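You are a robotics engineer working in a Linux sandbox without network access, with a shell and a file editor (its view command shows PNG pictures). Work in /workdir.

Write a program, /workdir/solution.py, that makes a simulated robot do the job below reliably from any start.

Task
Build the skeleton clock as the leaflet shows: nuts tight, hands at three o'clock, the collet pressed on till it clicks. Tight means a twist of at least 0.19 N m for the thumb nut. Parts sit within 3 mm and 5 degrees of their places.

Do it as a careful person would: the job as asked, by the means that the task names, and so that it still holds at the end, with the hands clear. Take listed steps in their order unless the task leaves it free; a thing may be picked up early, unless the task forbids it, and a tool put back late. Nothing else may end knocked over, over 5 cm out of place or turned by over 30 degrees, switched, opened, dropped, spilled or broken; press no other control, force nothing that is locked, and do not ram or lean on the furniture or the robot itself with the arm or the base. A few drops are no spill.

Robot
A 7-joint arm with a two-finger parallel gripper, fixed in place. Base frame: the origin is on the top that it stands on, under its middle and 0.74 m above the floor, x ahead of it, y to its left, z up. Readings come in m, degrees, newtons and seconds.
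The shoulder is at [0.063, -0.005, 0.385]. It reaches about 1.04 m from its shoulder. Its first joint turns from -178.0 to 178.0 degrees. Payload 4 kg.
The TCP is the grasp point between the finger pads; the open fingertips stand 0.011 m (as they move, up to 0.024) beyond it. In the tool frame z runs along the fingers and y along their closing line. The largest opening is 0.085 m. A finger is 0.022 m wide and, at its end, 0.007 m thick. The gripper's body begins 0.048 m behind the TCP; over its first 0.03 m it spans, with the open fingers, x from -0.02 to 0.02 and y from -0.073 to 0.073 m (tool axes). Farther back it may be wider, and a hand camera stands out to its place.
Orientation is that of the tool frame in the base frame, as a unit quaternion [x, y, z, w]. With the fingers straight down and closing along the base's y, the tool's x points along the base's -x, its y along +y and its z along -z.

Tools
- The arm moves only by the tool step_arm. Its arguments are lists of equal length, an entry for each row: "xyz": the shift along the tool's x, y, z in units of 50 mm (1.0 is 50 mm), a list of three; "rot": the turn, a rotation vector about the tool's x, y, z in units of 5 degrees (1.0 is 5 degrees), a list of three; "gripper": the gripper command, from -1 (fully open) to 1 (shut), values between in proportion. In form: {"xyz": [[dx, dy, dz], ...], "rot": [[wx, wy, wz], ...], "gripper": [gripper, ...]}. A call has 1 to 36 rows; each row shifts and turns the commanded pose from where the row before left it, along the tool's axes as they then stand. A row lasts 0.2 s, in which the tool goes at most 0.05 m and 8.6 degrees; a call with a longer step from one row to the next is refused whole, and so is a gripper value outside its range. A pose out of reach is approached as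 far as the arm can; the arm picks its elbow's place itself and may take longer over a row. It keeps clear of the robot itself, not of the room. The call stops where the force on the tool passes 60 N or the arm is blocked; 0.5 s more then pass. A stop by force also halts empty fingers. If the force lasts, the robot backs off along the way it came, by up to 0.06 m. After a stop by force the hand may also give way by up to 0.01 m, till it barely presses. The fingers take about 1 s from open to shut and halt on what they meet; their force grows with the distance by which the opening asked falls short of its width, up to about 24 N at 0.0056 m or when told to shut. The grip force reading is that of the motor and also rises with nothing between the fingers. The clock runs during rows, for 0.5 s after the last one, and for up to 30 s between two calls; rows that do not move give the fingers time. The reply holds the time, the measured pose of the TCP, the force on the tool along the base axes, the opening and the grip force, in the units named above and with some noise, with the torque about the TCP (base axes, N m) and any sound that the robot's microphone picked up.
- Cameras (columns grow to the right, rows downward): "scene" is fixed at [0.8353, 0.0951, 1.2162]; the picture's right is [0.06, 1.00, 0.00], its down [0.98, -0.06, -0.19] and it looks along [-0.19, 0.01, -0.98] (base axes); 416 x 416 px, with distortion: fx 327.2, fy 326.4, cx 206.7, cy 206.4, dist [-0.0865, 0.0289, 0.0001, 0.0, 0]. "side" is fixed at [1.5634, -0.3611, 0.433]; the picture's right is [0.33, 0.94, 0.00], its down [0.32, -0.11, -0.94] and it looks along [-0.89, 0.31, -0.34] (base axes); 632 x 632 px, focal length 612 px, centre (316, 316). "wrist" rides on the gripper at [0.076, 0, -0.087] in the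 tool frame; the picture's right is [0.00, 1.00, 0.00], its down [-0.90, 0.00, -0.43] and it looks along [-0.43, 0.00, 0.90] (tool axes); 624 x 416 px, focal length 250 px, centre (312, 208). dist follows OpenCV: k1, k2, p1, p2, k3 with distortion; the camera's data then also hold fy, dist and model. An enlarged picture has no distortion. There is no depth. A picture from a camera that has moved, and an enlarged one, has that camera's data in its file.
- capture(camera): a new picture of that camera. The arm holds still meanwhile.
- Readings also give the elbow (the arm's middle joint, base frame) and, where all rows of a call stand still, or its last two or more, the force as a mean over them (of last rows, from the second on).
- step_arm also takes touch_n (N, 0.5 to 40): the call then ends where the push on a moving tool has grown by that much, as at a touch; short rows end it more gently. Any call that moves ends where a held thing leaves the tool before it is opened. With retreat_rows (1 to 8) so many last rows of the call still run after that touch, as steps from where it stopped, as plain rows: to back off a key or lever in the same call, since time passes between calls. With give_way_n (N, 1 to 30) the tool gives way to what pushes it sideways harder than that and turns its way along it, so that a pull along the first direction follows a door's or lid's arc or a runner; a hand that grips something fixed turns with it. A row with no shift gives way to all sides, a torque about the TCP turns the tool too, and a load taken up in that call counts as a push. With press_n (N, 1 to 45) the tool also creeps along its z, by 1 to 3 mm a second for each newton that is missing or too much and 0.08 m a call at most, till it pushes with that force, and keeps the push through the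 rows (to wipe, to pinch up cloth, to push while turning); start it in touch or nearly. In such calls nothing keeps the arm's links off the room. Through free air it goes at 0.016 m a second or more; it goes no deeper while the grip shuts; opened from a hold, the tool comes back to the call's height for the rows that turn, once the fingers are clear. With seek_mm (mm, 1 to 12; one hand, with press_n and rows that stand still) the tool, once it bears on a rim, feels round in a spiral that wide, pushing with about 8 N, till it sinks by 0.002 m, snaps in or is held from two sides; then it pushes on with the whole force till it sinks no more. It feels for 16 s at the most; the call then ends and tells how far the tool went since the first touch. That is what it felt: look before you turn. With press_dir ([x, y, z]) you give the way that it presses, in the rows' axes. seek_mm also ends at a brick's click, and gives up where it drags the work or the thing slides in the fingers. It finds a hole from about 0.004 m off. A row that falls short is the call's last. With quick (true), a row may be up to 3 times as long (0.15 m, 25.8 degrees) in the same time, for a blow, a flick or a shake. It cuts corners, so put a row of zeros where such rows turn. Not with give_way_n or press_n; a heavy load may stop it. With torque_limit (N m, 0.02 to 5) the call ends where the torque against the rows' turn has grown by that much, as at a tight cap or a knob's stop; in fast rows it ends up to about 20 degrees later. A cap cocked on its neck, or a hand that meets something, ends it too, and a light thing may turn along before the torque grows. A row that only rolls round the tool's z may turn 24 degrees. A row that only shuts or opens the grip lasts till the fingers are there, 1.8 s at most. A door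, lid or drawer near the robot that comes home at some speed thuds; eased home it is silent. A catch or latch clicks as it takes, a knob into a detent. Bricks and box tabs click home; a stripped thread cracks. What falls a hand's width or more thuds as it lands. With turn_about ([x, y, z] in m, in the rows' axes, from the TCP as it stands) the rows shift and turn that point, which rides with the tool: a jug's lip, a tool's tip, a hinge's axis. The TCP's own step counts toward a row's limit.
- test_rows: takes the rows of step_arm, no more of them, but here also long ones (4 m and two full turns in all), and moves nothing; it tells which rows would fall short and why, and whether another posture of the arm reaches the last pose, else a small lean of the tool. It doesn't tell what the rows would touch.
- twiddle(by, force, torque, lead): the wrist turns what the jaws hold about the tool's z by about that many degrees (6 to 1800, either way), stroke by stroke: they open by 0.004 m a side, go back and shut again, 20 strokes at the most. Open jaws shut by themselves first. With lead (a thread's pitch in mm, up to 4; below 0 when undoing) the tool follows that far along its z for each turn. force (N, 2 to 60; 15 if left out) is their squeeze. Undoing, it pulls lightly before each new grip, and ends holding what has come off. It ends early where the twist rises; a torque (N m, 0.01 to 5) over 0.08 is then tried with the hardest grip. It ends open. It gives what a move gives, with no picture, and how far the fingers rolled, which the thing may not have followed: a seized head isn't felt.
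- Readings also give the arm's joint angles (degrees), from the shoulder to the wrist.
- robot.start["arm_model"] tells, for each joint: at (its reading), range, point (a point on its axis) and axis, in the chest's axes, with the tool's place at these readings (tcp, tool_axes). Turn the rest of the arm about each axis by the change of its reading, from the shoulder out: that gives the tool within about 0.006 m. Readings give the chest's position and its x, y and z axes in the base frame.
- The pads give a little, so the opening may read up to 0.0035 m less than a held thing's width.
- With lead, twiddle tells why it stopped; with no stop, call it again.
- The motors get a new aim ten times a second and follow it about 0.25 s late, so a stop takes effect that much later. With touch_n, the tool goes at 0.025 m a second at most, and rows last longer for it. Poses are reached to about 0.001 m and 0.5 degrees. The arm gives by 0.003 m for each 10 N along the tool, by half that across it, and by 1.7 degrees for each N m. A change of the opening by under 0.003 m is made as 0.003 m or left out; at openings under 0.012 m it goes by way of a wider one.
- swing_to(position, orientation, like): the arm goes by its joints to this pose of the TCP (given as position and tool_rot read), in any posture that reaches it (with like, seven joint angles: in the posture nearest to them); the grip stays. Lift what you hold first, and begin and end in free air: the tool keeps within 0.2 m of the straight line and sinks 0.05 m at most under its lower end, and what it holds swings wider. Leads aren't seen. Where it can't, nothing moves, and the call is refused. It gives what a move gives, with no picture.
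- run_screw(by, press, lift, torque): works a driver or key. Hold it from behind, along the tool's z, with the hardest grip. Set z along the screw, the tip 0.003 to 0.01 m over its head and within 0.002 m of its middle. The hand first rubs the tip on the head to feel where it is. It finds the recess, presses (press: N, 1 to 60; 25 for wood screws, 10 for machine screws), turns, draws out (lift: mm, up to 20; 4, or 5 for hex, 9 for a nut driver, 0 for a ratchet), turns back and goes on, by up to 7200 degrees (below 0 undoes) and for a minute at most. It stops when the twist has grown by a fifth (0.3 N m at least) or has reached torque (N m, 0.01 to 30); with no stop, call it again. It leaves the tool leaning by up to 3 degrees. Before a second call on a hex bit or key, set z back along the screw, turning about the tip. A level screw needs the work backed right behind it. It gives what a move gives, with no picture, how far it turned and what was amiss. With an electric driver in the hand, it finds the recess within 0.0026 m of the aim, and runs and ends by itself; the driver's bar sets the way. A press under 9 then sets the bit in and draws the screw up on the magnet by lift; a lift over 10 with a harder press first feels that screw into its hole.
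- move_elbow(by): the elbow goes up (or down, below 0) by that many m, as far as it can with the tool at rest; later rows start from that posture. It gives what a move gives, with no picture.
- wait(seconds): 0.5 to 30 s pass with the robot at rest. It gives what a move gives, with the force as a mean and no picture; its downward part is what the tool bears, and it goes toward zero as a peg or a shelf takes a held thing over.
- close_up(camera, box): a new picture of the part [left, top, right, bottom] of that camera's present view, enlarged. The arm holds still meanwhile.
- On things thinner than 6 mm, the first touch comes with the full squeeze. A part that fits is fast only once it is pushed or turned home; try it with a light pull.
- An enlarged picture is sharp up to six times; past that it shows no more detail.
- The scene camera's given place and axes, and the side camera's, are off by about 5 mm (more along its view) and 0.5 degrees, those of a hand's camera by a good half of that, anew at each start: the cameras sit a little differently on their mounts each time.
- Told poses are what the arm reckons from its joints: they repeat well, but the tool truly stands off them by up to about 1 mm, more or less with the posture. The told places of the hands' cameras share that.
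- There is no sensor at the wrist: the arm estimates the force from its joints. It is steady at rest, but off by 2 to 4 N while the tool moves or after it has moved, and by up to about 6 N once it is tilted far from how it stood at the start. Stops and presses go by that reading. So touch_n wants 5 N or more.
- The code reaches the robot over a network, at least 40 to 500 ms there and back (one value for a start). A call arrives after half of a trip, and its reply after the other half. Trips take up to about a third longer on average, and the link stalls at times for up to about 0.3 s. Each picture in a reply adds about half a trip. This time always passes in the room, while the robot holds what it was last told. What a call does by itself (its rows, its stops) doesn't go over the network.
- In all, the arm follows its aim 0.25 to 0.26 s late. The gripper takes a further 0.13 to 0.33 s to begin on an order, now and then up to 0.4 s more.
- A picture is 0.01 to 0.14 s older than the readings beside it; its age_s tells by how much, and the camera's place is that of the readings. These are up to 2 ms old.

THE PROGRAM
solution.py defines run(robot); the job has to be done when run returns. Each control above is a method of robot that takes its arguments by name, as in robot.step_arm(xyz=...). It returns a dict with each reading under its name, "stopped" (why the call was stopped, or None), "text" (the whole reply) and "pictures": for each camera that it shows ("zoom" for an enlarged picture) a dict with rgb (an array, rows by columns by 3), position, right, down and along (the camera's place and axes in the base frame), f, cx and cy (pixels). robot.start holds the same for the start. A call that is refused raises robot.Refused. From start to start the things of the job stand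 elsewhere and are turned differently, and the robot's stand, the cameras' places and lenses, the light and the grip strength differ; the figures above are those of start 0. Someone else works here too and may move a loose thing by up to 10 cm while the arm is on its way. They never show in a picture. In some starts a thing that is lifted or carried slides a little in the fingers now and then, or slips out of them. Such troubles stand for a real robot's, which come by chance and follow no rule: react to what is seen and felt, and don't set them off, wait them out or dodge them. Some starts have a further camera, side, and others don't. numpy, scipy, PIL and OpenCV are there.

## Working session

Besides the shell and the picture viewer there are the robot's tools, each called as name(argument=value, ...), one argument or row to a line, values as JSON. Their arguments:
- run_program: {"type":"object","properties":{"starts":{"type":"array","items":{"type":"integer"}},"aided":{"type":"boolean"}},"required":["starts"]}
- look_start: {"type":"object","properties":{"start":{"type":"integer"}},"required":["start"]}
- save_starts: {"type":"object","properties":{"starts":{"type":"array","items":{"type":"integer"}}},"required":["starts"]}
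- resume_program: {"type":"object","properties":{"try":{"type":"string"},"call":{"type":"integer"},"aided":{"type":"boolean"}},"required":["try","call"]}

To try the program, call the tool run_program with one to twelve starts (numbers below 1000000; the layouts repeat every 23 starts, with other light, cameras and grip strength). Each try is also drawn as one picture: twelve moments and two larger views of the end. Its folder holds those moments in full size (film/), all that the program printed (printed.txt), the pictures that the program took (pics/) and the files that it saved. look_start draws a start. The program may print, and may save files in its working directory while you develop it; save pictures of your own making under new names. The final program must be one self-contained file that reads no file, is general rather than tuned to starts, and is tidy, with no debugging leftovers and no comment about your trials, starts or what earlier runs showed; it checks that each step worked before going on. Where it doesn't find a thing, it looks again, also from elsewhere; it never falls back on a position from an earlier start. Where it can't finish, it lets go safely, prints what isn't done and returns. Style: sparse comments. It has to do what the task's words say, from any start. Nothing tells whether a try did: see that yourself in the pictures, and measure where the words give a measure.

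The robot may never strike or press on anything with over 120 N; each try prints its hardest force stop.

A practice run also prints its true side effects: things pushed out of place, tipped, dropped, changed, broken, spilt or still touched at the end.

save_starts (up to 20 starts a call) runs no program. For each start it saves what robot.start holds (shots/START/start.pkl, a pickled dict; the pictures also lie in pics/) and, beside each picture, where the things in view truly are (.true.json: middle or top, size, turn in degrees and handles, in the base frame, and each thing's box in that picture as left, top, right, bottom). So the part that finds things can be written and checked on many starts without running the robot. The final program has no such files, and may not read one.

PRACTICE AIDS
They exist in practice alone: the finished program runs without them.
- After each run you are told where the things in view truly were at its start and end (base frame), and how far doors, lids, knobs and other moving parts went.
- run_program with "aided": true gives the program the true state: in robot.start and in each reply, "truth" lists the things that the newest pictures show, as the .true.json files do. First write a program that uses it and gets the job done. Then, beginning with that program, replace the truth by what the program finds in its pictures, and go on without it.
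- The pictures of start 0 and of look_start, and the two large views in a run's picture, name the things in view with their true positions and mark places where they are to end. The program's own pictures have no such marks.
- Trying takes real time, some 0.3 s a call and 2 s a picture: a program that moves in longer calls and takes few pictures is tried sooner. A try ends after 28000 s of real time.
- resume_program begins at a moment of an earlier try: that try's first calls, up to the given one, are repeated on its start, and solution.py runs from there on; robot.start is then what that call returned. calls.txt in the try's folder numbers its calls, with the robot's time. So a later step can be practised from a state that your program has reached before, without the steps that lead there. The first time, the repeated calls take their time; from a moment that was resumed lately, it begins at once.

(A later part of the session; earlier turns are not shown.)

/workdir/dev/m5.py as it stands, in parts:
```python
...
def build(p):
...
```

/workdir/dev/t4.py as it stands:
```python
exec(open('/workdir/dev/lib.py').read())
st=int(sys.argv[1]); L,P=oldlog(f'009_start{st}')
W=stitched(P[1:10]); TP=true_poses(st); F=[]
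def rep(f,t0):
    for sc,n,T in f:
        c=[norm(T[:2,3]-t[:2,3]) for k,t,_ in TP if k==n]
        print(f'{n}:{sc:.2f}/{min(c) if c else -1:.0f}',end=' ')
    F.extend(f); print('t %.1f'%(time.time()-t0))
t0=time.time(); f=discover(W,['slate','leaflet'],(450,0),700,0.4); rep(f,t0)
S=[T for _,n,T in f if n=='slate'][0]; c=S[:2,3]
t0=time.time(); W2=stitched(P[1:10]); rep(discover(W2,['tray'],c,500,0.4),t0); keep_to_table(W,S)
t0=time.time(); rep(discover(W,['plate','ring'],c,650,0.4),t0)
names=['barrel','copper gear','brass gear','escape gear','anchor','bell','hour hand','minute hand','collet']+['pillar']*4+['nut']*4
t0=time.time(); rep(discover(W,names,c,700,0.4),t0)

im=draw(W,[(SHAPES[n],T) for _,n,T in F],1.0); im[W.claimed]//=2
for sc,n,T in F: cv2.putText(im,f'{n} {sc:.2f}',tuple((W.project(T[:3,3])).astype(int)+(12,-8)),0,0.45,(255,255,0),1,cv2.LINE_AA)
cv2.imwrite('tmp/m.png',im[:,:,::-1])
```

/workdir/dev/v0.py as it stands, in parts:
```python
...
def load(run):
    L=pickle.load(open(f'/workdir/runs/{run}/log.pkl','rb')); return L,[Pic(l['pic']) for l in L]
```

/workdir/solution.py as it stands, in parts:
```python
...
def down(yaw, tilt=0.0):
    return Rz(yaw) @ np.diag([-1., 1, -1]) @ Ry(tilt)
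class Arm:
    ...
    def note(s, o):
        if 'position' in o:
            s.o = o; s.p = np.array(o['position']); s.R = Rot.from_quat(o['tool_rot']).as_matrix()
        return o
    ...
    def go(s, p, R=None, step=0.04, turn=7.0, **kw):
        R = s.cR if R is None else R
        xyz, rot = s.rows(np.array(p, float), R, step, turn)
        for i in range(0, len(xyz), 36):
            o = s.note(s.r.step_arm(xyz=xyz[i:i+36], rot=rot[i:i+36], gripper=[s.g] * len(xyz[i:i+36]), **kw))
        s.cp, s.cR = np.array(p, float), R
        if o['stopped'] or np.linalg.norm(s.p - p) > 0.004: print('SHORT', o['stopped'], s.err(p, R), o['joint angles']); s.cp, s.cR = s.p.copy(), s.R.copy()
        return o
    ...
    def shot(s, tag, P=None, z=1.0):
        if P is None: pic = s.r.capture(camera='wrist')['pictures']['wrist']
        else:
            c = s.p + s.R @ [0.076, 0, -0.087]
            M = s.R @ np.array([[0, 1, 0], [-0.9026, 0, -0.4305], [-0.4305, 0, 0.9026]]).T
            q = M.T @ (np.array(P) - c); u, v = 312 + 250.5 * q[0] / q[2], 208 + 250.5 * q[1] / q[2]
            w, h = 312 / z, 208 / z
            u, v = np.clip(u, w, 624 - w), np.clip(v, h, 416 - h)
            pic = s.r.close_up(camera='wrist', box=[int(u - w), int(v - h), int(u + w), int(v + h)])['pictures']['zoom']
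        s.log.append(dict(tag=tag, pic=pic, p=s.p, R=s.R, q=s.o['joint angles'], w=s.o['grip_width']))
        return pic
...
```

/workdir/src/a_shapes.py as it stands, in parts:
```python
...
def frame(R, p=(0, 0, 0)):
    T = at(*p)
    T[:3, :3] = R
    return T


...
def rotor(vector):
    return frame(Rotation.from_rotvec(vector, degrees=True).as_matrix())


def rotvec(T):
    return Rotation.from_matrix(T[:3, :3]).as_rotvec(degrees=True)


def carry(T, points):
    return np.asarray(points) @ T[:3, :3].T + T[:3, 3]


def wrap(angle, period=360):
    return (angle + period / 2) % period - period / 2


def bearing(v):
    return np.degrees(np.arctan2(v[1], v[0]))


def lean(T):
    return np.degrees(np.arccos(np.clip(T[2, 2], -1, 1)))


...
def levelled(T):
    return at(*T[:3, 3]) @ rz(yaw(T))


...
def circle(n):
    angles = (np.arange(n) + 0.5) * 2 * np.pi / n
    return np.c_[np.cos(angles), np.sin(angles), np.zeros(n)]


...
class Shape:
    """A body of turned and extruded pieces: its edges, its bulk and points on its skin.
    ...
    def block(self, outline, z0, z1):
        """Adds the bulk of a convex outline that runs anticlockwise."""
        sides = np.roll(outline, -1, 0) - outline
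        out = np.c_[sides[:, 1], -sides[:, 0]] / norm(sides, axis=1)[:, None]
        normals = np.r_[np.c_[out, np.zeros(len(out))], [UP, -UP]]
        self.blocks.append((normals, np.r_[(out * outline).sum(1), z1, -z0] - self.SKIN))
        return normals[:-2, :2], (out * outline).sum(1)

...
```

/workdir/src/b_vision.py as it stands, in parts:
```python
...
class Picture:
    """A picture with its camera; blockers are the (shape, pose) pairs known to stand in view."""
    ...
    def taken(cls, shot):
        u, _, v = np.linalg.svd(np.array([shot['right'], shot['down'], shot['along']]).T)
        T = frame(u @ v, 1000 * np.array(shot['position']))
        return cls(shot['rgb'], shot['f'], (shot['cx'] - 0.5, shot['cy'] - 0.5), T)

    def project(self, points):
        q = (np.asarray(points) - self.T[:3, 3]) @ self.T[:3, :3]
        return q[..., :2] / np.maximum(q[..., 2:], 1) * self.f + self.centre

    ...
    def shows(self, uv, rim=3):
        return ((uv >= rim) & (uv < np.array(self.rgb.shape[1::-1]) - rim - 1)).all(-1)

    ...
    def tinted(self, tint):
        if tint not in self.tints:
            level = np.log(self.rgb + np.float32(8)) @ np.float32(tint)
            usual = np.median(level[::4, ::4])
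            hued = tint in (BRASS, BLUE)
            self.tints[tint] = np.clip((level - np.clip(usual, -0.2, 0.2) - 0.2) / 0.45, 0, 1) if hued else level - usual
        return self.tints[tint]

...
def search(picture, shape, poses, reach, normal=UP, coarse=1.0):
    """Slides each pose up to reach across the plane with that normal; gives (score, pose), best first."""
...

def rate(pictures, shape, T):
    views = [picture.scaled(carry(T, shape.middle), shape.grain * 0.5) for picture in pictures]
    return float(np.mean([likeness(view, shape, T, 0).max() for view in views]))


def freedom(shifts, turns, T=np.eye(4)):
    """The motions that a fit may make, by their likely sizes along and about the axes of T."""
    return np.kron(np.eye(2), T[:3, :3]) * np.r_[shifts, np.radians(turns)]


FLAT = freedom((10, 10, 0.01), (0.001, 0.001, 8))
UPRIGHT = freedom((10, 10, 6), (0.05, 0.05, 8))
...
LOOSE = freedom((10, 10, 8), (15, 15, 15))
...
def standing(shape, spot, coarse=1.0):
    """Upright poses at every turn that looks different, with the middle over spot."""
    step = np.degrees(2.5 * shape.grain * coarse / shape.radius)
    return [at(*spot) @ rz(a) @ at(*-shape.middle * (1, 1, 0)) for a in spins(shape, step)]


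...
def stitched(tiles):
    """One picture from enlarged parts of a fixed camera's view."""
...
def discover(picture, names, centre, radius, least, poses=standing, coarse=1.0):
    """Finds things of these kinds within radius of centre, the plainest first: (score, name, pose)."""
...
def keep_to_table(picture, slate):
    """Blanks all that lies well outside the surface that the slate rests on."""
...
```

```bash
cd /workdir/src; cat > c_arm.py <<'E'


# ---------------------------------------------------------------- the arm

SHOULDER, UPPER_ARM, FOREARM, HAND = np.array([60.0, 0, 385]), 421.0, 314.0, 310.0
MOUNT = frame(np.array([[0, 1, 0], [-0.9028, 0, -0.43], [-0.43, 0, 0.9028]]).T, (76.2, 0, -86.5))
OPEN, PAD = 85.0, 11.0


class Setback(Exception):
    """A step did not work out; the job takes it up again."""


def tool_at(point, heading, tilt):
    """The camera's side faces heading, and the fingers lean that way by tilt."""
    return at(*point) @ rz(heading) @ rx(180) @ ry(tilt)


def polar(T):
    """A tool pose as bearing, radius, height, heading from the bearing, and tilt."""
    out = T[:2, 3] - SHOULDER[:2]
    tilt = np.degrees(np.arctan2(T[2, 0], -T[2, 2]))
    return np.array([bearing(out), norm(out), T[2, 3], wrap(bearing(T[:2, 1]) + 90 - bearing(out)), tilt])


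def from_polar(azimuth, radius, height, heading, tilt):
    return tool_at(carry(at(*SHOULDER[:2]) @ rz(azimuth), (radius, 0, height)), azimuth + heading, tilt)


def reachable(T):
    wrist = T[:3, 3] - HAND * T[:3, 2] - SHOULDER
    span = norm(wrist)
    if not 268 < span < UPPER_ARM + FOREARM - 12 or abs(polar(T)[3]) > 155:
        return False
    droop = np.arccos((FOREARM ** 2 + span ** 2 - UPPER_ARM ** 2) / (2 * FOREARM * span))
    slope = np.arcsin(wrist[2] / span) - droop
    forearm = np.r_[np.cos(slope) * wrist[:2] / norm(wrist[:2]), np.sin(slope)]
    return forearm @ T[:3, 2] > np.cos(np.radians(108))


def fingertip(width):
    """How far the fingertips stand beyond the TCP."""
    return 11 + np.sqrt(57.15 ** 2 - (width / 2 - 5.35) ** 2) - 43.4


def hand_boxes(narrow, wide):
    """The room that the hand takes at openings from narrow to wide: corners in (x, |y|, z)."""
    a, b, tip = narrow / 2, wide / 2, fingertip(narrow)
    return np.array([
        [(-PAD, a, tip - 38), (PAD, b + 8, tip)],
        [(-PAD, a, tip - 38), (PAD, b + 14, tip - 11)],
        [(-20, a, tip - 60), (20, b + 32, tip - 37)],
        [(-20, a, -63), (20, 73, tip - 56)],
        [(-38, 0, -140), (38, 73, -63)],
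        [(30, 0, -120), (100, 30, -72)],
        [(-50, 0, -360), (50, 50, -140)]])


@lru_cache(maxsize=None)
def finger_shape(width):
    s = Shape(1.0, None)
    for (x0, y0, z0), (x1, y1, z1) in hand_boxes(width, width)[:5]:
        for a, b in ((y0, y1), (-y1, -y0)):
            s.block(np.array([(x0, a), (x1, a), (x1, b), (x0, b)]), z0, z1)
    return s


def gaps(boxes, points):
    """The distance of each point, given in the tool's frame, from the nearest box."""
    q = np.c_[points[:, 0], np.abs(points[:, 1]), points[:, 2]][:, None]
    return norm(np.maximum(np.maximum(boxes[:, 0] - q, q - boxes[:, 1]), 0), axis=2).min(1)


def lowest(boxes, T):
    up = T[2, :3]
    return T[2, 3] + (np.minimum(boxes[:, 0] * up, boxes[:, 1] * up)[:, ::2].sum(1) - abs(up[1]) * boxes[:, 1, 1]).min()


class Arm:
    """The robot, in the frame that its hand camera measures in."""

    def __init__(self, robot):
        self.robot, self.skew, self.seating, self.opening = robot, np.zeros(3), np.eye(4), OPEN
        self.note(robot.start)

    def note(self, reply):
        self.reply = reply
        self.told = frame(Rotation.from_quat(reply['tool_rot']).as_matrix(), 1000 * np.array(reply['position']))
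        self.width, self.force = 1000 * reply['grip_width'], np.array(reply['ft_force'])
        return reply

    @property
    def T(self):
        return at(*self.skew) @ self.told

    def rows(self, poses, step=45.0, turn=8.0, rest=0):
        shifts, turns, T = [], [], self.T
        for goal in poses:
            shift, spin = goal[:3, 3] - T[:3, 3], rotvec(inv(T) @ goal)
            n = int(max(norm(shift) / step, norm(spin) / turn)) + 1
            for _ in range(n):
                shifts.append((shift @ T[:3, :3] / n / 50).tolist())
                turns.append((spin / n / 5).tolist())
                T = at(*shift / n) @ T @ rotor(spin / n)
        return shifts + [[0.0] * 3] * rest, turns + [[0.0] * 3] * rest

    def run_rows(self, shifts, turns, **guard):
        for i in range(0, len(shifts), 36):
            grip = [1 - 2 * self.opening / OPEN] * len(shifts[i:i + 36])
            self.note(self.robot.step_arm(xyz=shifts[i:i + 36], rot=turns[i:i + 36], gripper=grip, **guard))
            if self.reply['stopped']:
                break
        return self.reply['stopped']

    def move(self, *poses, step=45.0, rest=0, **guard):
        """Goes through the poses in straight lines; gives the reason if it was stopped."""
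        return self.run_rows(*self.rows(poses, step, rest=rest), **guard)

    def shift(self, x=0.0, y=0.0, z=0.0, **how):
        return self.move(at(x, y, z) @ self.T, **how)

    def miss(self, goal):
        return norm(goal[:3, 3] - self.T[:3, 3]), norm(rotvec(inv(self.T) @ goal))

    def settle(self, goal, within=0.35):
        for _ in range(4):
            distance, angle = self.miss(goal)
            if distance < within and angle < 0.35:
                break
            self.move(goal, step=15, rest=2)

    def can_follow(self, poses):
        shifts, turns = self.rows(poses, step=400, turn=60)
        try:
            return not self.robot.test_rows(xyz=shifts, rot=turns, gripper=[-1.0] * len(shifts))['would fall short']
        except self.robot.Refused:
            return True

    def grip(self, opening):
        self.opening = opening
        self.run_rows([[0.0] * 3], [[0.0] * 3])

    def look(self, point=None, half=None):
        """A picture from the hand, enlarged to show about half mm around point."""
        box = np.array([0, 0, 624, 416])
        if point is not None:
            view = Picture(np.zeros((1, 1, 3)), 250, (312, 208), self.T @ MOUNT)
            size = np.clip(half * view.f / max(view.depth(point), 30), 42, 208) * np.array([1.5, 1])
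            middle = np.clip(view.project(point), size, box[2:] - size)
            box = np.round(np.r_[middle - size, middle + size])
        self.note(self.robot.close_up(camera='wrist', box=[int(v) for v in box]))
        picture = Picture.taken(self.reply['pictures']['zoom'])
        self.skew = (picture.T @ inv(MOUNT))[:3, 3] - self.told[:3, 3]
        picture.T = picture.T @ self.seating
        picture.blockers = [(finger_shape(round(self.width)), self.T)]
        return picture

    def overview(self):
        tiles = []
        for u, v in 136 * np.indices((3, 3)).reshape(2, -1).T:
            reply = self.robot.close_up(camera='scene', box=[int(u), int(v), int(u) + 144, int(v) + 144])
            tiles.append(Picture.taken(reply['pictures']['zoom']))
        return stitched(tiles)
E
cat > d_plan.py <<'E'


# ---------------------------------------------------------------- planning

PLAY = 7.0
DEPTHS = [(11, 14), (11, 10), (11, 7), (11, 4.5), (8, 6), (8, 4.5), (11, 3), (6, 4.5), (8, 3), (5, 3), (4, 2)]


class Hold:
    """A place to pinch: its middle, its width, how far the fingers may pass it, and the
    direction of a bar (none for a round piece)."""

    def __init__(self, point, width, depth, along=None):
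        self.point, self.width, self.depth, self.along = np.array(point, float), width, depth, along


HUB = Hold((0, 0, 40), 12, 10)
HOLDS = {
    'pillar': [Hold((0, 0, 36), 15.8, 14)], 'nut': [Hold((0, 0, 7), 24.8, 4.5)], 'collet': [Hold((0, 0, 6), 14, 4.5)],
    'barrel': [HUB], 'copper gear': [HUB], 'brass gear': [HUB], 'escape gear': [HUB], 'anchor': [HUB],
    'bell': [Hold((0, 0, 24.5), 14, 3)], 'hour hand': [Hold((0, 0, 6.3), 14, 4.5)],
    'minute hand': [Hold((0, 0, 6.3), 14, 4.5)], 'plate': [Hold((0, -22, 2), 12, 4.5, 90)],
    'ring': [Hold((0, -22.7, 8.5), 6, 4.5, 90), Hold((23, 0, 8.5), 6, 4.5, 0), Hold((-23, 0, 8.5), 6, 4.5, 0)],
}
MOST_TILT = {'nut': 1, 'collet': 1, 'plate': 21, 'ring': 21, 'hour hand': 36, 'minute hand': 36}


@lru_cache(maxsize=None)
def bulk(name):
    shape = SHAPES[name]
    _, first = np.unique(np.floor(shape.cloud[:, :3] / (1.6 * shape.pitch)), axis=0, return_index=True)
    return shape.cloud[first, :3]


def stand_points():
    plate = np.mgrid[-60:136:7, -126:260:7, 85:101:15].reshape(3, -1).T
    column = np.concatenate([circle(30) * 55 + (60, 0, z) for z in range(0, 440, 15)])
    return np.r_[plate, column]


class Thing:
    def __init__(self, name, T):
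        self.name, self.shape, self.T, self.fitted, self.doubt = name, SHAPES[name], T, False, 5.0

    @property
    def middle(self):
        return carry(self.T, self.shape.middle)

    @property
    def points(self):
        return carry(self.T, bulk(self.name))


class Room:
    """What the hand has to keep clear of."""
    STAND = stand_points()

    def __init__(self, things, bumps=()):
        self.parts = [(self.STAND, 6.0)] + [(np.array([bump]), 2.0) for bump in bumps]
        self.parts += [(t.points, t.doubt + 15 * (t.name == 'leaflet')) for t in things]
        self.balls = np.array([(*p.mean(0), norm(p - p.mean(0), axis=1).max() + margin) for p, margin in self.parts])

    def crowding(self, T, boxes, least=0.7, easy=8.0):
        """A cost for nearness to things, infinite where the hand comes nearer than least."""
        back, cost = inv(T), 0.0
        low, high = boxes[:, 0].min(0), boxes[:, 1].max(0)
        low[1] = -high[1]
        for i in np.nonzero(gaps(boxes, carry(back, self.balls[:, :3])) < self.balls[:, 3] + easy)[0]:
            points, margin = carry(back, self.parts[i][0]), self.parts[i][1]
            points = points[((points > low - easy - margin) & (points < high + easy + margin)).all(1)]
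            gap = gaps(boxes, points).min(initial=1e3) - margin
            if gap < least:
                return np.inf
            cost += max(0, easy - gap) ** 2 / easy
        return cost

    def route(self, start, goal, boxes):
        """Poses from start to goal: up, across at the lowest height that is clear, and down."""
        a, b = polar(start), polar(goal)
        change = np.abs(b - a) * (np.radians(max(a[1], b[1])), 1, 0, 5, 5)
        n = int(max(norm(change[:2]), norm(change[3:])) / 38) + 1
        for height in max(a[2], b[2]) + np.array([0, 20, 45, 75, 110, 150, 200, 260]):
            across = [from_polar(*np.r_[c[:2], height, c[3:]]) for c in np.linspace(a, b, n + 1)]
            if all(lowest(boxes, T) > 15 and self.crowding(T, boxes, 10, 10) < np.inf for T in across[1:]):
                if self.crowding(across[0], boxes, 4, 4) < np.inf:
                    break
        return across + [goal]


class Grasp:
    """A tool pose at a thing, with the thing's pose in the tool and where it is to go."""

    def __init__(self, tool, hold, thing):
        self.tool, self.hold, self.held = tool, hold, inv(tool) @ thing.T
        self.boxes = hand_boxes(hold.width + 2.2, hold.width + PLAY + 1)
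        self.cost = self.goal = self.aside = None


def awkwardness(T):
    _, _, _, heading, tilt = polar(T)
    return (heading / 50) ** 2 + (1 + abs(heading) / 90) * abs(tilt) / 8


def pinch(thing, hold, heading, tilt):
    """The deepest grasp from that direction that is clear of the thing's other pieces and its support."""
    own, floor = bulk(thing.name), thing.points[:, 2].min()
    for across, depth in DEPTHS:
        if depth <= hold.depth and (across == PAD or tilt):
            offset = at((PAD - across) * np.sign(tilt), 0, depth - fingertip(hold.width))
            grasp = Grasp(tool_at(carry(thing.T, hold.point), heading, tilt) @ offset, hold, thing)
            if not reachable(grasp.tool):
                break
            if lowest(grasp.boxes, grasp.tool) > floor + 1.4 and gaps(grasp.boxes, carry(grasp.held, own)).min() > 0.6:
                grasp.cost = 0.5 * (PAD - across) + 6 * (1 - depth / hold.depth)
                return grasp


def grasps(thing, room, tilt):
    for rank, hold in enumerate(HOLDS[thing.name]):
        if hold.along is not None:
            headings = yaw(thing.T) + hold.along + np.array([0, 180])
        elif 7 < lean(thing.T) < 173:
            headings = bearing(thing.T[:2, 2]) + np.array([0, 180])
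        else:
            headings = bearing(thing.T[:2, 3] - SHOULDER[:2]) + np.arange(-150, 151, 15)
        for heading in headings:
            grasp = pinch(thing, hold, heading, tilt)
            if grasp and reachable(at(z=50) @ grasp.tool):
                grasp.cost += 2 * rank + awkwardness(grasp.tool) + room.crowding(grasp.tool, grasp.boxes)
                if grasp.cost < np.inf:
                    yield grasp


def best_goal(grasp, goals, room, most_tilt):
    """The cost and the pose of the handiest of these goals for the held thing."""
    best = np.inf, None
    for goal in goals:
        T = goal @ inv(grasp.held)
        if abs(polar(T)[4]) < most_tilt and awkwardness(T) < best[0] and reachable(T) and reachable(at(z=70) @ T):
            floor = carry(goal, grasp.hold.point)[2] - 30
            if lowest(grasp.boxes, T) > max(floor, 1.2):
                best = min(best, (awkwardness(T) + room.crowding(T, grasp.boxes), goal), key=lambda pair: pair[0])
    return best


def plan(thing, goals, room, most_tilt, now):
    """Grasps that take the thing to one of the goals, the handiest first."""
    found = []
    for tilt in sorted(range(-45, 61, 5), key=abs):
        if found and abs(tilt) / 4 > min(grasp.cost for grasp in found):
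            break
        options = list(grasps(thing, room, tilt))
        for grasp in options:
            grasp.cost += abs(polar(grasp.tool)[3] - polar(now)[3]) / 60
        for grasp in sorted(options, key=lambda g: g.cost)[:None if thing.shape.period == 360 else 3]:
            cost, grasp.goal = best_goal(grasp, goals, room, most_tilt)
            grasp.cost += cost
            if cost < np.inf:
                found.append(grasp)
    return sorted(found, key=lambda grasp: grasp.cost)


def alike_turns(shape, T):
    return [T @ rz(a) for a in range(0, 360, shape.period or 15)]
E
cat > e_job.py <<'E'


# ---------------------------------------------------------------- the job

SMALL = ['barrel', 'copper gear', 'brass gear', 'escape gear', 'anchor', 'bell', 'hour hand', 'minute hand',
         'collet'] + 4 * ['pillar', 'nut']
STEPS = [('pillar', at(*spot, SLATE_TOP), 79) for spot in STUDS] + [
    ('barrel', at(*BARREL, SLATE_TOP), 77),
    ('copper gear', at(*CENTRE, SLATE_TOP), 108),
    ('brass gear', at(*THIRD, SLATE_TOP), 71),
    ('escape gear', at(*ESCAPE, SLATE_TOP), 71),
    ('anchor', at(*ANCHOR, SLATE_TOP), 71),
    ('plate', at(z=PLATE_TOP - 4), 108),
    ('bell', at(*POST, 34), 68),
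    *[('nut', at(*spot, PLATE_TOP), 79) for spot in STUDS],
    ('ring', at(z=PLATE_TOP), 108),
    ('hour hand', at(z=78) @ rz(-90), 108),
    ('minute hand', at(z=88), 108),
    ('collet', at(z=98), 108),
]


def plain(name):
    """The score from which a thing of this kind counts as seen."""
    return 0.62 if SHAPES[name].tint else 0.36


class Job:
    def __init__(self, robot):
        self.arm, self.things, self.bumps, self.spots = Arm(robot), [], [], []
        self.slate = self.held = None

    def room(self, without=None):
        return Room([t for t in self.things if t is not without], self.bumps)

    def loose(self, name=None):
        return [t for t in self.things if t.name in HOLDS and not t.fitted and name in (None, t.name)]

    def boxes(self):
        boxes = hand_boxes(0, max(self.arm.width, self.arm.opening))
        if self.held:
            thing, grasp = self.held
            points = carry(grasp.held, bulk(thing.name))
            points[:, 1] = np.abs(points[:, 1])
            boxes = np.r_[boxes, [[points.min(0) * (1, 0, 1), points.max(0)]]]
        return boxes

    def travel(self, goal):
        arm = self.arm
        if arm.reply['elbow'][2] < 0.42 or abs(arm.reply['joint angles'][2]) > 45:
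            arm.note(arm.robot.move_elbow(by=0.2))
        route = self.room(self.held and self.held[0]).route(arm.T, goal, self.boxes())
        stopped = arm.move(*route, step=40, rest=3)
        if stopped or arm.miss(goal)[0] > 4 or arm.miss(goal)[1] > 3:
            raise Setback(f'the arm did not get there ({stopped})')

    def look(self, point=None, half=None):
        picture = self.arm.look(point, half)
        if self.held:
            self.held[0].T = self.arm.T @ self.held[1].held
        near = self.arm.T[:3, 3] if point is None else point
        picture.blockers += [(t.shape, t.T) for t in self.things
                             if t.name not in ('tray', 'leaflet') and norm(t.middle - near) < t.shape.radius + 90]
        return picture

    def support(self, point):
        inside = [(np.abs(carry(inv(t.T), point)[:2]) < (137, 160)).all() for t in self.things if t.name == 'tray']
        return TRAY_TOP if any(inside) else 0.0

    # -- finding things

    def survey(self):
        arm = self.arm
        azimuth = np.clip(polar(arm.T)[0], -40, 40)
        arm.opening = 40
        arm.shift(z=max(0, 380 - arm.T[2, 3]))
        self.travel(from_polar(azimuth, 240, 450, 0, 0))
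        picture = arm.overview()
        found = discover(picture, ['slate', 'leaflet'], (450, 0), 700, 0.7)
        slate = next(T for _, name, T in found if name == 'slate')
        bare = Picture(picture.rgb, picture.f, picture.centre, picture.T)
        for view in (picture, bare):
            keep_to_table(view, slate)
        found += discover(bare, ['tray', 'tray'], slate[:2, 3], 500, 0.6)
        found += discover(picture, ['plate', 'ring'], slate[:2, 3], 650, 0.7)
        found += discover(picture, SMALL, slate[:2, 3], 700, 0.42)
        self.things = [Thing(name, T) for _, name, T in found]
        self.slate = next(t for t in self.things if t.name == 'slate')
        for thing in self.things:
            thing.T = at(z=(0 if thing.name not in HOLDS else 21 if thing.name == 'plate' else self.support(thing.middle)) - thing.T[2, 3]) @ thing.T
        return found

    def calibrate(self):
        """Measures the slate, and how the camera sits on the hand, from several sides."""
        slate, pictures, poses = self.slate, [], []
        guess, middle = slate.T, carry(slate.T, (0, 30, 40))
        for heading, tilt, height in ((-75, 0, 220), (0, 12, 200), (75, 0, 220), (0, -15, 260)):
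            T = tool_at(middle, bearing(middle - SHOULDER) + heading, tilt) @ at(-35, 0, 40 - height)
            while self.room().crowding(T, self.boxes(), 15, 15) == np.inf:
                T = at(z=20) @ T
            self.travel(T)
            pictures.append(self.arm.look(middle, 150))
            turns = [slate.T @ rz(a) for a in (-2, 0, 2)]
            slate.T = fit(pictures[-1:], slate.shape, search(pictures[-1], slate.shape, turns, 35, coarse=0.3)[0][1], FLAT, 2.5)
        before = pictures[0].T
        slate.T = fit(pictures, slate.shape, slate.T, freedom((10, 10, 0.4), (0.05, 0.05, 5)), 3.0, mount=freedom((3,) * 3, (0.4,) * 3))
        self.arm.seating = inv(before) @ pictures[0].T
        slate.doubt = 0.0
        for thing in self.things:
            if thing is not slate:
                thing.T = at(*(slate.middle - carry(guess, slate.shape.middle)) * (1, 1, 0)) @ thing.T

    def track_slate(self, pictures, first):
        slate = self.slate
        T = fit(pictures, slate.shape, slate.T, freedom((3, 3, 0.7), (0.03, 0.03, 1)), first)
        for thing in self.things:
            if thing.fitted:
                thing.T = T @ inv(slate.T) @ thing.T
        slate.T = T

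    def refresh(self, picture, thing):
        """Brings the loose things around this one up to date."""
        for other in sorted(self.things, key=lambda t: -t.shape.radius):
            if other.fitted or other is self.slate or norm(other.middle - thing.middle) > other.shape.radius + 70:
                continue
            if other is thing or picture.shows(picture.project(other.middle)) or other.name == 'tray':
                shape = other.shape
                picture.blockers = picture.blockers[:1]
                poses = [other.T]
                if other is thing and lean(other.T) < 7:
                    poses = standing(shape, other.middle - shape.middle[2] * UP)
                coarse = min(1, 2.5 / shape.grain)
                T = search(picture, shape, poses, 22 if other is thing else 12, coarse=coarse)[0][1]
                T = fit([picture], shape, T, FLAT, shape.grain * coarse, 0.5)
                if rate([picture], shape, T) > plain(other.name):
                    other.T, other.doubt = T, 1.0
                elif other is thing:
                    raise Setback(f'the {thing.name} is not where it was')

    def triangulate(self, thing, pictures):
        shape, rays = thing.shape, []
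        for picture in pictures:
            T = search(picture, shape, [thing.T], 14, coarse=0.7)[0][1]
            ray = carry(T, shape.middle) - picture.T[:3, 3]
            rays.append((np.eye(3) - np.outer(ray, ray) / (ray @ ray), picture.T[:3, 3]))
        weak = 0.01 * np.eye(3)
        point = np.linalg.solve(sum(A for A, _ in rays) + weak, sum(A @ eye for A, eye in rays) + weak @ thing.middle)
        T = fit(pictures, shape, at(*point - thing.middle) @ thing.T, LOOSE, shape.grain * 0.7)
        if lean(T) < 4:
            T = fit(pictures, shape, levelled(T), UPRIGHT, 0.5)
        if min(rate([picture], shape, T) for picture in pictures) < plain(thing.name):
            raise Setback(f'the views of the {thing.name} disagree')
        thing.T, thing.doubt = T, 0.3

    # -- moving things

    def choose_grasp(self, thing, seat):
        room = self.room(thing)
        options = plan(thing, alike_turns(thing.shape, self.slate.T @ seat), room, MOST_TILT.get(thing.name, 51), self.arm.T)
        if not options:
            raise Setback(f'no way to take the {thing.name}')
        return options[0]

    def over(self, thing, grasp, gap):
        """The grasp's pose, raised till the fingertips are that far above the thing."""
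        return at(z=thing.points[:, 2].max() + gap - lowest(grasp.boxes[:1], grasp.tool)) @ grasp.tool

    def examine(self, thing, seat):
        arm = self.arm
        grasp = self.choose_grasp(thing, seat)
        arm.opening = 60
        room, above = self.room(), self.over(thing, grasp, 60)
        sides = [at(z=z) @ above @ at(-15, y, 0) for z in (0, 30, 70, 120) for y in (-85, 85)]
        sides = [T for T in sides if reachable(T) and room.crowding(T, self.boxes(), 10, 10) < np.inf] or [above]
        self.travel(min(sides[:2], key=lambda T: arm.miss(T)[0] + 5 * T[2, 3]))
        first = self.look(thing.middle, max(75, thing.shape.radius + 20))
        self.refresh(first, thing)
        grasp = self.choose_grasp(thing, seat)
        arm.opening = grasp.hold.width + 20
        self.travel(self.over(thing, grasp, 25))
        second = self.look(thing.middle, thing.shape.radius + 18)
        second.blockers = [b for b in second.blockers if b[1] is not thing.T]
        self.triangulate(thing, [first, second])
        return self.choose_grasp(thing, seat)

    def take(self, thing, grasp):
        arm = self.arm
        arm.opening = max(grasp.hold.width + PLAY, 14)
        above = self.over(thing, grasp, 6)
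        if arm.miss(above)[1] > 20:
            self.travel(self.over(thing, grasp, 25))
        arm.move(above, step=20, rest=2)
        arm.settle(above, 0.6)
        stopped = arm.move(grasp.tool, step=5, rest=1, touch_n=9)
        if stopped and arm.T[2, 3] > grasp.tool[2, 3] + 1.5:
            arm.shift(z=30)
            raise Setback(f'the fingers met something beside the {thing.name}')
        arm.settle(grasp.tool, 0.7)
        arm.grip(0)
        held = inv(arm.T) @ thing.T
        grasp.held = at(y=-carry(held, grasp.hold.point)[1]) @ held
        if not grasp.hold.width - 5 < arm.width < grasp.hold.width + 2:
            arm.grip(grasp.hold.width + PLAY + 3)
            arm.shift(z=40)
            raise Setback(f'the fingers missed the {thing.name}')
        self.held = thing, grasp
        arm.shift(z=22, step=8)

    def gauge(self, pictures):
        """Measures how the held thing sits between the fingers."""
        (thing, grasp), arm = self.held, self.arm
        if arm.width < grasp.hold.width - 5:
            self.held = None
            raise Setback(f'the {thing.name} slipped out')
        T = fit(pictures, thing.shape, arm.T @ grasp.held, freedom((0.5, 0.5, 1.0), (0.7, 3, 1), arm.T), 0.8)
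        thing.T, grasp.held = T, inv(arm.T) @ T

    def align(self, seat, top):
        """Brings the held thing over its pins."""
        (thing, grasp), arm = self.held, self.arm
        spin = rz(yaw(inv(self.slate.T @ seat) @ grasp.goal))

        def hover(height):
            return self.slate.T @ at(z=height - seat[2, 3]) @ seat @ spin @ inv(grasp.held)

        self.travel(hover(128))
        high = self.look()
        self.gauge([high])
        self.track_slate([high], 2.0)
        arm.move(hover(top + 5), step=15, rest=3)
        close, wide = self.look(thing.middle, thing.shape.radius + 12), self.look()
        self.gauge([close])
        self.track_slate([high, wide, close], 0.8)
        arm.settle(hover(top + 3))
        return hover(seat[2, 3])

    def release(self):
        (thing, grasp), arm = self.held, self.arm
        thing.T, self.held = arm.T @ grasp.held, None
        arm.grip(max(grasp.hold.width + PLAY, 14))
        arm.shift(z=max(thing.points[:, 2].max() + 25, 0) - lowest(grasp.boxes[:1], arm.T), step=12, rest=2)

    def insert(self, seat, top):
        (thing, grasp), arm = self.held, self.arm
        goal = self.align(seat, top)
        if thing.name == 'nut':
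            raise SystemExit
        arm.shift(z=goal[2, 3] - 1.5 - arm.T[2, 3], step=4, rest=1, touch_n=8)
        self.release()
        picture = self.look(thing.middle, thing.shape.radius + 20)
        picture.blockers = [b for b in picture.blockers if b[1] is not thing.T]
        T = fit([picture], thing.shape, thing.T, freedom((0.4, 0.4, 3), (0.5, 0.5, 5)), 0.8)
        thing.T, thing.fitted, thing.doubt = T, True, 0.3

    def install(self, name, seat, top):
        thing = min(self.loose(name), key=lambda t: norm(t.middle - self.slate.T[:3, 3]))
        grasp = self.examine(thing, seat)
        self.take(thing, grasp)
        self.insert(seat, top)
E
cat > z_run.py <<'E'


def run(robot):
    job = Job(robot)
    job.survey()
    job.calibrate()
    for step in STEPS:
        job.install(*step)
E
cat > /workdir/dev/tail.py <<'E'


# ---- development hooks
import pickle as _pk, time as _tm, os as _os, json as _js, traceback as _tb
np.set_printoptions(precision=1, suppress=True, linewidth=200)
_OPT=_js.load(open('/workdir/dev/opt.json')); _LOG=[]; _N=[0]; _T=[0.0]; _F=open('trace.txt','w',buffering=1)
def _say(*a): print(f'[{_N[0]} {_T[0]:.0f}s]',*a,file=_F)
class _Proxy:
    def __init__(s,r): s._r=r; s.start=r.start; s.Refused=r.Refused
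    def __getattr__(s,k):
        f=getattr(s._r,k)
        def g(**kw):
            _N[0]+=1
            try: o=f(**kw)
            except Exception as e: _say('REFUSED',k,e); raise
            _T[0]=o.get('time_s',_T[0]); ex={a:b for a,b in kw.items() if a not in('xyz','rot','gripper','box')}
            if k!='close_up':
                skip=('time_s','position','tool_rot','ft_force','moment','grip_width','grip_force','joint angles','elbow','chest position','chest axes','text','pictures','stopped','truth')
                _say('   ',k,len(kw.get('xyz',())),ex or '',*((np.array(o['position'])*1000,'F',np.array(o['ft_force']),'w %.1f'%(o['grip_width']*1000),np.round(o['joint angles']).astype(int)) if 'position' in o else ()),o.get('stopped') or '',{a:b for a,b in o.items() if a not in skip} or '')
            return o
        return g
_taken=Picture.taken.__func__
def _tk(cls,shot): p=_taken(cls,shot); p.n=_N[0]; return p
Picture.taken=classmethod(_tk)
_fit=fit
def fit(pictures,shape,T,free,*a,**k):
    R=_fit(pictures,shape,T,free,*a,**k); import sys as _s; who=_s._getframe(1).f_code.co_name
    if who!='best_in':
        name=[n for n,s in SHAPES.items() if s is shape][0]; sc=[rate([p],shape,R) for p in pictures]
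        _say('fit',who,name,'#%d'%len(_LOG),R[:3,3],'yaw %.1f lean %.1f'%(yaw(R),lean(R)),'moved',R[:3,3]-T[:3,3],'%.1f'%norm(rotvec(inv(T)@R)),'score',' '.join('%.2f'%x for x in sc))
        _LOG.append(dict(who=who,name=name,T0=T,T=R,pics=[(getattr(p,'n',-1),p.T,p.f,p.centre,[([n for n,s in SHAPES.items() if s is b][:1] or round(b.blocks[0][1][0]*-2),W) for b,W in p.blockers]) for p in pictures]))
    return R
def _wrap(name,after=None,before=None):
    f=getattr(Job,name)
    def g(self,*a,**k):
        if before: before(self,*a)
        t0=_tm.process_time(); r=f(self,*a,**k)
        if after: after(self,r,_tm.process_time()-t0,*a)
        return r
    setattr(Job,name,g)
def _save(self,*a):
    r=self.arm.robot; self.arm.robot=None; rep=self.arm.reply; self.arm.reply={k:v for k,v in rep.items() if k!='pictures'}
    st=dict(self.__dict__); st['arm']=dict(self.arm.__dict__); st['things']=[{k:v for k,v in t.__dict__.items() if k!='shape'} for t in self.things]; st['slate']=self.things.index(self.slate); st['held']=None
    _pk.dump(st,open(f'state_{_N[0]}.pkl','wb')); self.arm.robot=r; _pk.dump(_LOG,open('fits.pkl','wb')); _say('STEP',a[0],'cpu %.0f'%_tm.process_time())
_wrap('install',before=_save)
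_wrap('survey',lambda s,r,t,*a:_say('survey %.0fs'%t,' '.join(f'{n}:{sc:.2f}' for sc,n,T in r or ())))
_wrap('calibrate',lambda s,r,t:_say('seating',s.arm.seating[:3,3],rotvec(s.arm.seating)*10))
_wrap('choose_grasp',lambda s,r,t,*a:_say('grasp %.1fs cost %.1f'%(t,r.cost),polar(r.tool),'->',polar(r.goal@inv(r.held)),'hold at',carry(r.held,r.hold.point)-(0,0,fingertip(r.hold.width)),'aside' if r.aside else ''))
_wrap('release',before=lambda s,*a:_say('release at',(inv(s.slate.T)@s.arm.T@s.held[1].held)[:3,3]))
_wrap('insert',lambda s,r,t,*a:_say('seated',*[(t.name,(inv(s.slate.T)@t.T)[:3,3],round(yaw(inv(s.slate.T)@t.T),1)) for t in s.things if t.fitted and norm((inv(s.slate.T)@t.T)[:3,3]-a[0][:3,3])<4]))
_si=Setback.__init__
def _sb(self,*a): _say('SETBACK',*a); Exception.__init__(self,*a)
Setback.__init__=_sb
def _load(robot,path):
    st=_pk.load(open(path,'rb')); job=Job(robot); a=st.pop('arm'); a['robot']=robot; job.arm.__dict__.update(a); job.arm.note(robot.start)
    ts=[]
    for d in st.pop('things'): t=Thing(d['name'],d['T']); t.__dict__.update(d); ts.append(t)
    job.__dict__.update(st); job.things=ts; job.slate=ts[st['slate']]; _N[0]=int(path.split('_')[-1][:-4]); return job
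_run=run
def run(robot):
    robot=_Proxy(robot)
    try:
        if _OPT.get('script'): exec(open(_OPT['script']).read(),{**globals(),'robot':robot})
        elif _OPT.get('state'):
            job=_load(robot,_OPT['state'])
            for step in STEPS[sum(t.fitted for t in job.things):_OPT.get('until')]: job.install(*step)
        else: _run(robot)
    except BaseException: _say(_tb.format_exc()); print(_tb.format_exc()[-300:])
    _pk.dump(_LOG,open('fits.pkl','wb')); _say('END cpu %.0f'%_tm.process_time())
E
cat > /workdir/dev/build.sh <<'E'
#!/bin/sh
# build.sh '{"state":...}'  -> development build;  build.sh final -> plain build
cd /workdir; cat src/[a-z]_*.py > solution.py
if [ "$1" != final ]; then cat dev/tail.py >> solution.py; echo "${1:-{\}}" > dev/opt.json; fi
python3 -c "import ast;ast.parse(open('solution.py').read())"; wc -l solution.py
E
chmod +x /workdir/dev/build.sh; cd /workdir; python3 - <<'E'
p='src/b_vision.py'; s=open(p).read()
s=s.replace("usual = np.median(level[::4, ::4])","usual = np.median(level[::4, ::4][~self.claimed[::4, ::4]] if not self.claimed[::4, ::4].all() else level)")
open(p,'w').write(s)
E
dev/build.sh; python3 dev/t4.py 14 | cut -c1-100; cat runs/009_start1/calls.txt | head -8
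```

```text
1294 solution.py
leaflet:1.21/-1 slate:1.05/7 t 6.0
t 0.1
ring:1.22/8 plate:1.00/11 t 9.2
minute hand:1.17/6 hour hand:1.18/6 barrel:0.95/7 anchor:0.98/7 copper gear:0.93/6 pillar:0.92/12 br
1 2.6 s step_arm
2 6.2 s step_arm
3 9.7 s step_arm
4 12.0 s step_arm
5 15.4 s step_arm
6 17.6 s move_elbow
7 19.2 s step_arm
8 20.1 s move_elbow
```

```bash
cd /workdir; sed -i "s/W2=stitched(P\[1:10\]); rep(discover(W2,\['tray'\]/W2=stitched(P[1:10]); keep_to_table(W2,S); rep(discover(W2,['tray','tray']/" dev/t4.py; for s in 14 1; do python3 dev/t4.py $s | sed -n 2p; done
```

```text
tray:1.07/-1 tray:0.99/-1 t 2.0
tray:1.06/-1 tray:1.00/-1 t 1.7
```

run_program(
  starts=[17],
)

```text
start 17: the program ran to its end; ended at 43 s after 14 calls; force stops 0; side effects: none; picture: runs/010_start17/film.png
truly, at the start (base frame, m): slate clock back middle [0.494, 0.042, 0.054], turned 136.0 degrees; clock pillar middle [0.489, -0.203, 0.033], turned -171.0 degrees; clock pillar middle [0.705, -0.097, 0.033], turned -138.0 degrees; clock pillar middle [0.537, -0.187, 0.033], turned -175.0 degrees; clock pillar middle [0.667, -0.088, 0.033], turned 142.0 degrees; spring barrel middle [0.265, 0.101, 0.033], turned 131.0 degrees; large copper gear middle [0.337, 0.164, 0.033], turned 131.0 degrees; small brass gear middle [0.411, 0.215, 0.033], turned 131.0 degrees; steel escape gear middle [0.32, 0.421, 0.033], turned -11.0 degrees; pallet anchor middle [0.307, 0.31, 0.033], turned 117.0 degrees; pierced clock plate middle [0.68, -0.237, 0.023], turned 135.0 degrees; clock bell middle [0.815, -0.146, 0.023], turned 135.0 degrees; chapter ring middle [0.172, 0.246, 0.015], turned -8.0 degrees; hour hand middle [0.372, 0.334, 0.014], turned 132.0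 degrees; minute hand middle [0.271, 0.365, 0.014], turned 131.0 degrees; thumb nut middle [0.621, -0.117, 0.015], turned 121.0 degrees
truly, at the end (base frame, m): slate clock back middle [0.494, 0.042, 0.054], turned 136.0 degrees; clock pillar middle [0.489, -0.203, 0.033], turned -171.0 degrees; clock pillar middle [0.705, -0.097, 0.033], turned -138.0 degrees; clock pillar middle [0.537, -0.187, 0.033], turned -175.0 degrees; clock pillar middle [0.667, -0.088, 0.033], turned 142.0 degrees; spring barrel middle [0.265, 0.101, 0.033], turned 131.0 degrees; large copper gear middle [0.337, 0.164, 0.033], turned 131.0 degrees; small brass gear middle [0.411, 0.215, 0.033], turned 131.0 degrees; steel escape gear middle [0.32, 0.421, 0.033], turned -11.0 degrees; pallet anchor middle [0.307, 0.31, 0.033], turned 117.0 degrees; pierced clock plate middle [0.68, -0.237, 0.023], turned 135.0 degrees; clock bell middle [0.815, -0.146, 0.023], turned 135.0 degrees; chapter ring middle [0.172, 0.246, 0.015], turned -8.0 degrees; hour hand middle [0.372, 0.334, 0.014], turned 132.0 degrees; minute hand middle [0.271, 0.365, 0.014], turned 131.0 degrees; thumb nut middle [0.621, -0.117, 0.015], turned 121.0 degrees
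~~~~~~^^^^^^^^^^^^^^^^^^^^^^^^^^^^^^^^^^^^^^^^^^^^^^^^^^^^^^^^^^^^^^^^
  File "solution.py", line 719, in note
    self.told = frame(Rotation.from_quat(reply['tool_rot']).as_matrix(), 1000 * np.array(reply['position']))
                                         ~~~~~^^^^^^^^^^^^
KeyError: 'tool_rot'
```

```bash
cd /workdir; cut -c1-260 runs/010_start17/trace.txt | head -12; python3 - <<'E'
import json; print(json.load(open('/workdir/runs/010_start17/pics/014_zoom.json')))
E
grep -n "close_up\|capture" runs/00[3-7]*/printed.txt | head -5
```

```text
[1 1s]     step_arm 1  [261.7 378.2 379.9] F [ 0.3 -0.4 -0.4] w 40.3 [ 60  18  -3  90   1  72 117]  {"joints allow a turn about the tool's z of": [180.0, -60.0]}
[2 9s]     step_arm 36  [243.7 154.2 450.6] F [-0.2 -1.1 -0.4] w 40.3 [ 51 -10   9 107   2  83  -2]  {'mean force': [-0.19, -1.23, -0.46], "joints allow a turn about the tool's z of": [180.0, -260.0]}
[3 10s]     step_arm 2  [243.7 154.3 450.5] F [-0.2 -1.1 -0.4] w 40.3 [ 51 -10   9 107   2  83  -2]  {'mean force': [-0.16, -1.14, -0.4], "joints allow a turn about the tool's z of": [180.0, -260.0]}
[12 10s] survey 23s leaflet:1.06 slate:1.05 tray:1.02 tray:1.01 ring:1.22 plate:1.02 minute hand:1.02 barrel:0.93 anchor:0.94 hour hand:1.01 copper gear:0.87 pillar:0.90 brass gear:0.85 pillar:0.86 pillar:0.86 nut:0.99 nut:0.99 nut:0.99 pillar:0.79 nut:0.92 co
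[13 43s]     step_arm 32  [486.4  71.7 220.1] F [ 0.6 -0.4 -0.8] w 40.3 [ 26  31  25 106 -17  47 -63]  {'mean force': [0.92, -0.26, -1.38], "joints allow a turn about the tool's z of": [150.0, -310.0]}
[14 43s] Traceback (most recent call last):
  File "solution.py", line 1292, in run
    else: _run(robot)
          ~~~~^^^^^^^
  File "solution.py", line 1223, in run
    job.calibrate()
    ~~~~~~~~~~~~~^^Traceback (most recent call last):
  File "<stdin>", line 1, in <module>
FileNotFoundError: [Errno 2] No such file or directory: '/workdir/runs/010_start17/pics/014_zoom.json'
```

```bash
cd /workdir; python3 - <<'E'
p='src/c_arm.py'; s=open(p).read()
s=s.replace("""        self.note(self.robot.close_up(camera='wrist', box=[int(v) for v in box]))
        picture = Picture.taken(self.reply['pictures']['zoom'])
        self.skew = (picture.T @ inv(MOUNT))[:3, 3] - self.told[:3, 3]
""","""        picture = Picture.taken(self.robot.close_up(camera='wrist', box=[int(v) for v in box])['pictures']['zoom'])
        self.T = picture.T @ inv(MOUNT)
        self.skews.append(self.T[:3, 3] - 1000 * np.array(self.reply['position']))
""")
s=s.replace("self.robot, self.skew, self.seating, self.opening = robot, np.zeros(3), np.eye(4), OPEN","self.robot, self.skews, self.seating, self.opening = robot, [], np.eye(4), OPEN")
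s=s.replace("""        self.told = frame(Rotation.from_quat(reply['tool_rot']).as_matrix(), 1000 * np.array(reply['position']))
""","""        skew = np.median(self.skews[-7:], axis=0) if self.skews else 0
        self.T = frame(Rotation.from_quat(reply['tool_rot']).as_matrix(), 1000 * np.array(reply['position']) + skew)
""")
s=s.replace("""    @property
    def T(self):
        return at(*self.skew) @ self.told

""","")
open(p,'w').write(s)
p='dev/tail.py'; s=open(p).read()
s=s.replace("'stopped','truth')","'stopped','truth','mean force',\"joints allow a turn about the tool's z of\")")
s=s.replace("            return o\n        return g","            elif _N[0]<16 and _N[0]>12: _say(list(o))\n            return o\n        return g")
s=s.replace("_si=Setback","_lk=Arm.look\ndef _look(s,*a):\n    p=_lk(s,*a); _say('    look f %.0f'%p.f,'skew',s.skews[-1]); return p\nArm.look=_look\n_si=Setback")
open(p,'w').write(s)
E
dev/build.sh
```

```text
1296 solution.py
```

run_program(
  starts=[17],
)

```text
start 17: the program ran to its end; ended at 308 s after 182 calls; force stops 0; side effects: none; picture: runs/011_start17/film.png
truly, at the start (base frame, m): slate clock back middle [0.494, 0.042, 0.054], turned 136.0 degrees; clock pillar middle [0.489, -0.203, 0.033], turned -171.0 degrees; clock pillar middle [0.705, -0.097, 0.033], turned -138.0 degrees; clock pillar middle [0.537, -0.187, 0.033], turned -175.0 degrees; clock pillar middle [0.667, -0.088, 0.033], turned 142.0 degrees; spring barrel middle [0.265, 0.101, 0.033], turned 131.0 degrees; large copper gear middle [0.337, 0.164, 0.033], turned 131.0 degrees; small brass gear middle [0.411, 0.215, 0.033], turned 131.0 degrees; steel escape gear middle [0.32, 0.421, 0.033], turned -11.0 degrees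; pallet anchor middle [0.307, 0.31, 0.033], turned 117.0 degrees; pierced clock plate middle [0.68, -0.237, 0.023], turned 135.0 degrees; clock bell middle [0.815, -0.146, 0.023], turned 135.0 degrees; chapter ring middle [0.172, 0.246, 0.015], turned -8.0 degrees; hour hand middle [0.372, 0.334, 0.014], turned 132.0 degrees; minute hand middle [0.271, 0.365, 0.014], turned 131.0 degrees; thumb nut middle [0.621, -0.117, 0.015], turned 121.0 degrees
truly, at the end (base frame, m): slate clock back middle [0.494, 0.042, 0.054], turned 136.0 degrees; clock pillar middle [0.534, 0.166, 0.04], turned -110.0 degrees; clock pillar middle [0.415, 0.044, 0.04], turned -122.0 degrees; clock pillar middle [0.617, 0.085, 0.04], turned -159.0 degrees; clock pillar middle [0.498, -0.038, 0.04], turned 143.0 degrees; spring barrel middle [0.55, 0.1, 0.04], turned 135.0 degrees; large copper gear middle [0.519, 0.068, 0.04], turned 64.0 degrees; small brass gear middle [0.48, 0.063, 0.04], turned 135.0 degrees; steel escape gear middle [0.32, 0.421, 0.033], turned -11.0 degrees; pallet anchor middle [0.307, 0.31, 0.033], turned 117.0 degrees; pierced clock plate middle [0.68, -0.237, 0.023], turned 135.0 degrees; clock bell middle [0.815, -0.146, 0.023], turned 135.0 degrees; chapter ring middle [0.172, 0.246, 0.015], turned -8.0 degrees; hour hand middle [0.372, 0.334, 0.014], turned 132.0 degrees; minute hand middle [0.271, 0.365, 0.014], turned 131.0 degrees; thumb nut middle [0.621, -0.117, 0.015], turned 121.0 degrees
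 File "solution.py", line 1260, in g
    t0=_tm.process_time(); r=f(self,*a,**k)
                             ~^^^^^^^^^^^^^
  File "solution.py", line 1211, in install
    thing = min(self.loose(name), key=lambda t: norm(t.middle - self.slate.T[:3, 3]))
ValueError: min() iterable argument is empty
```

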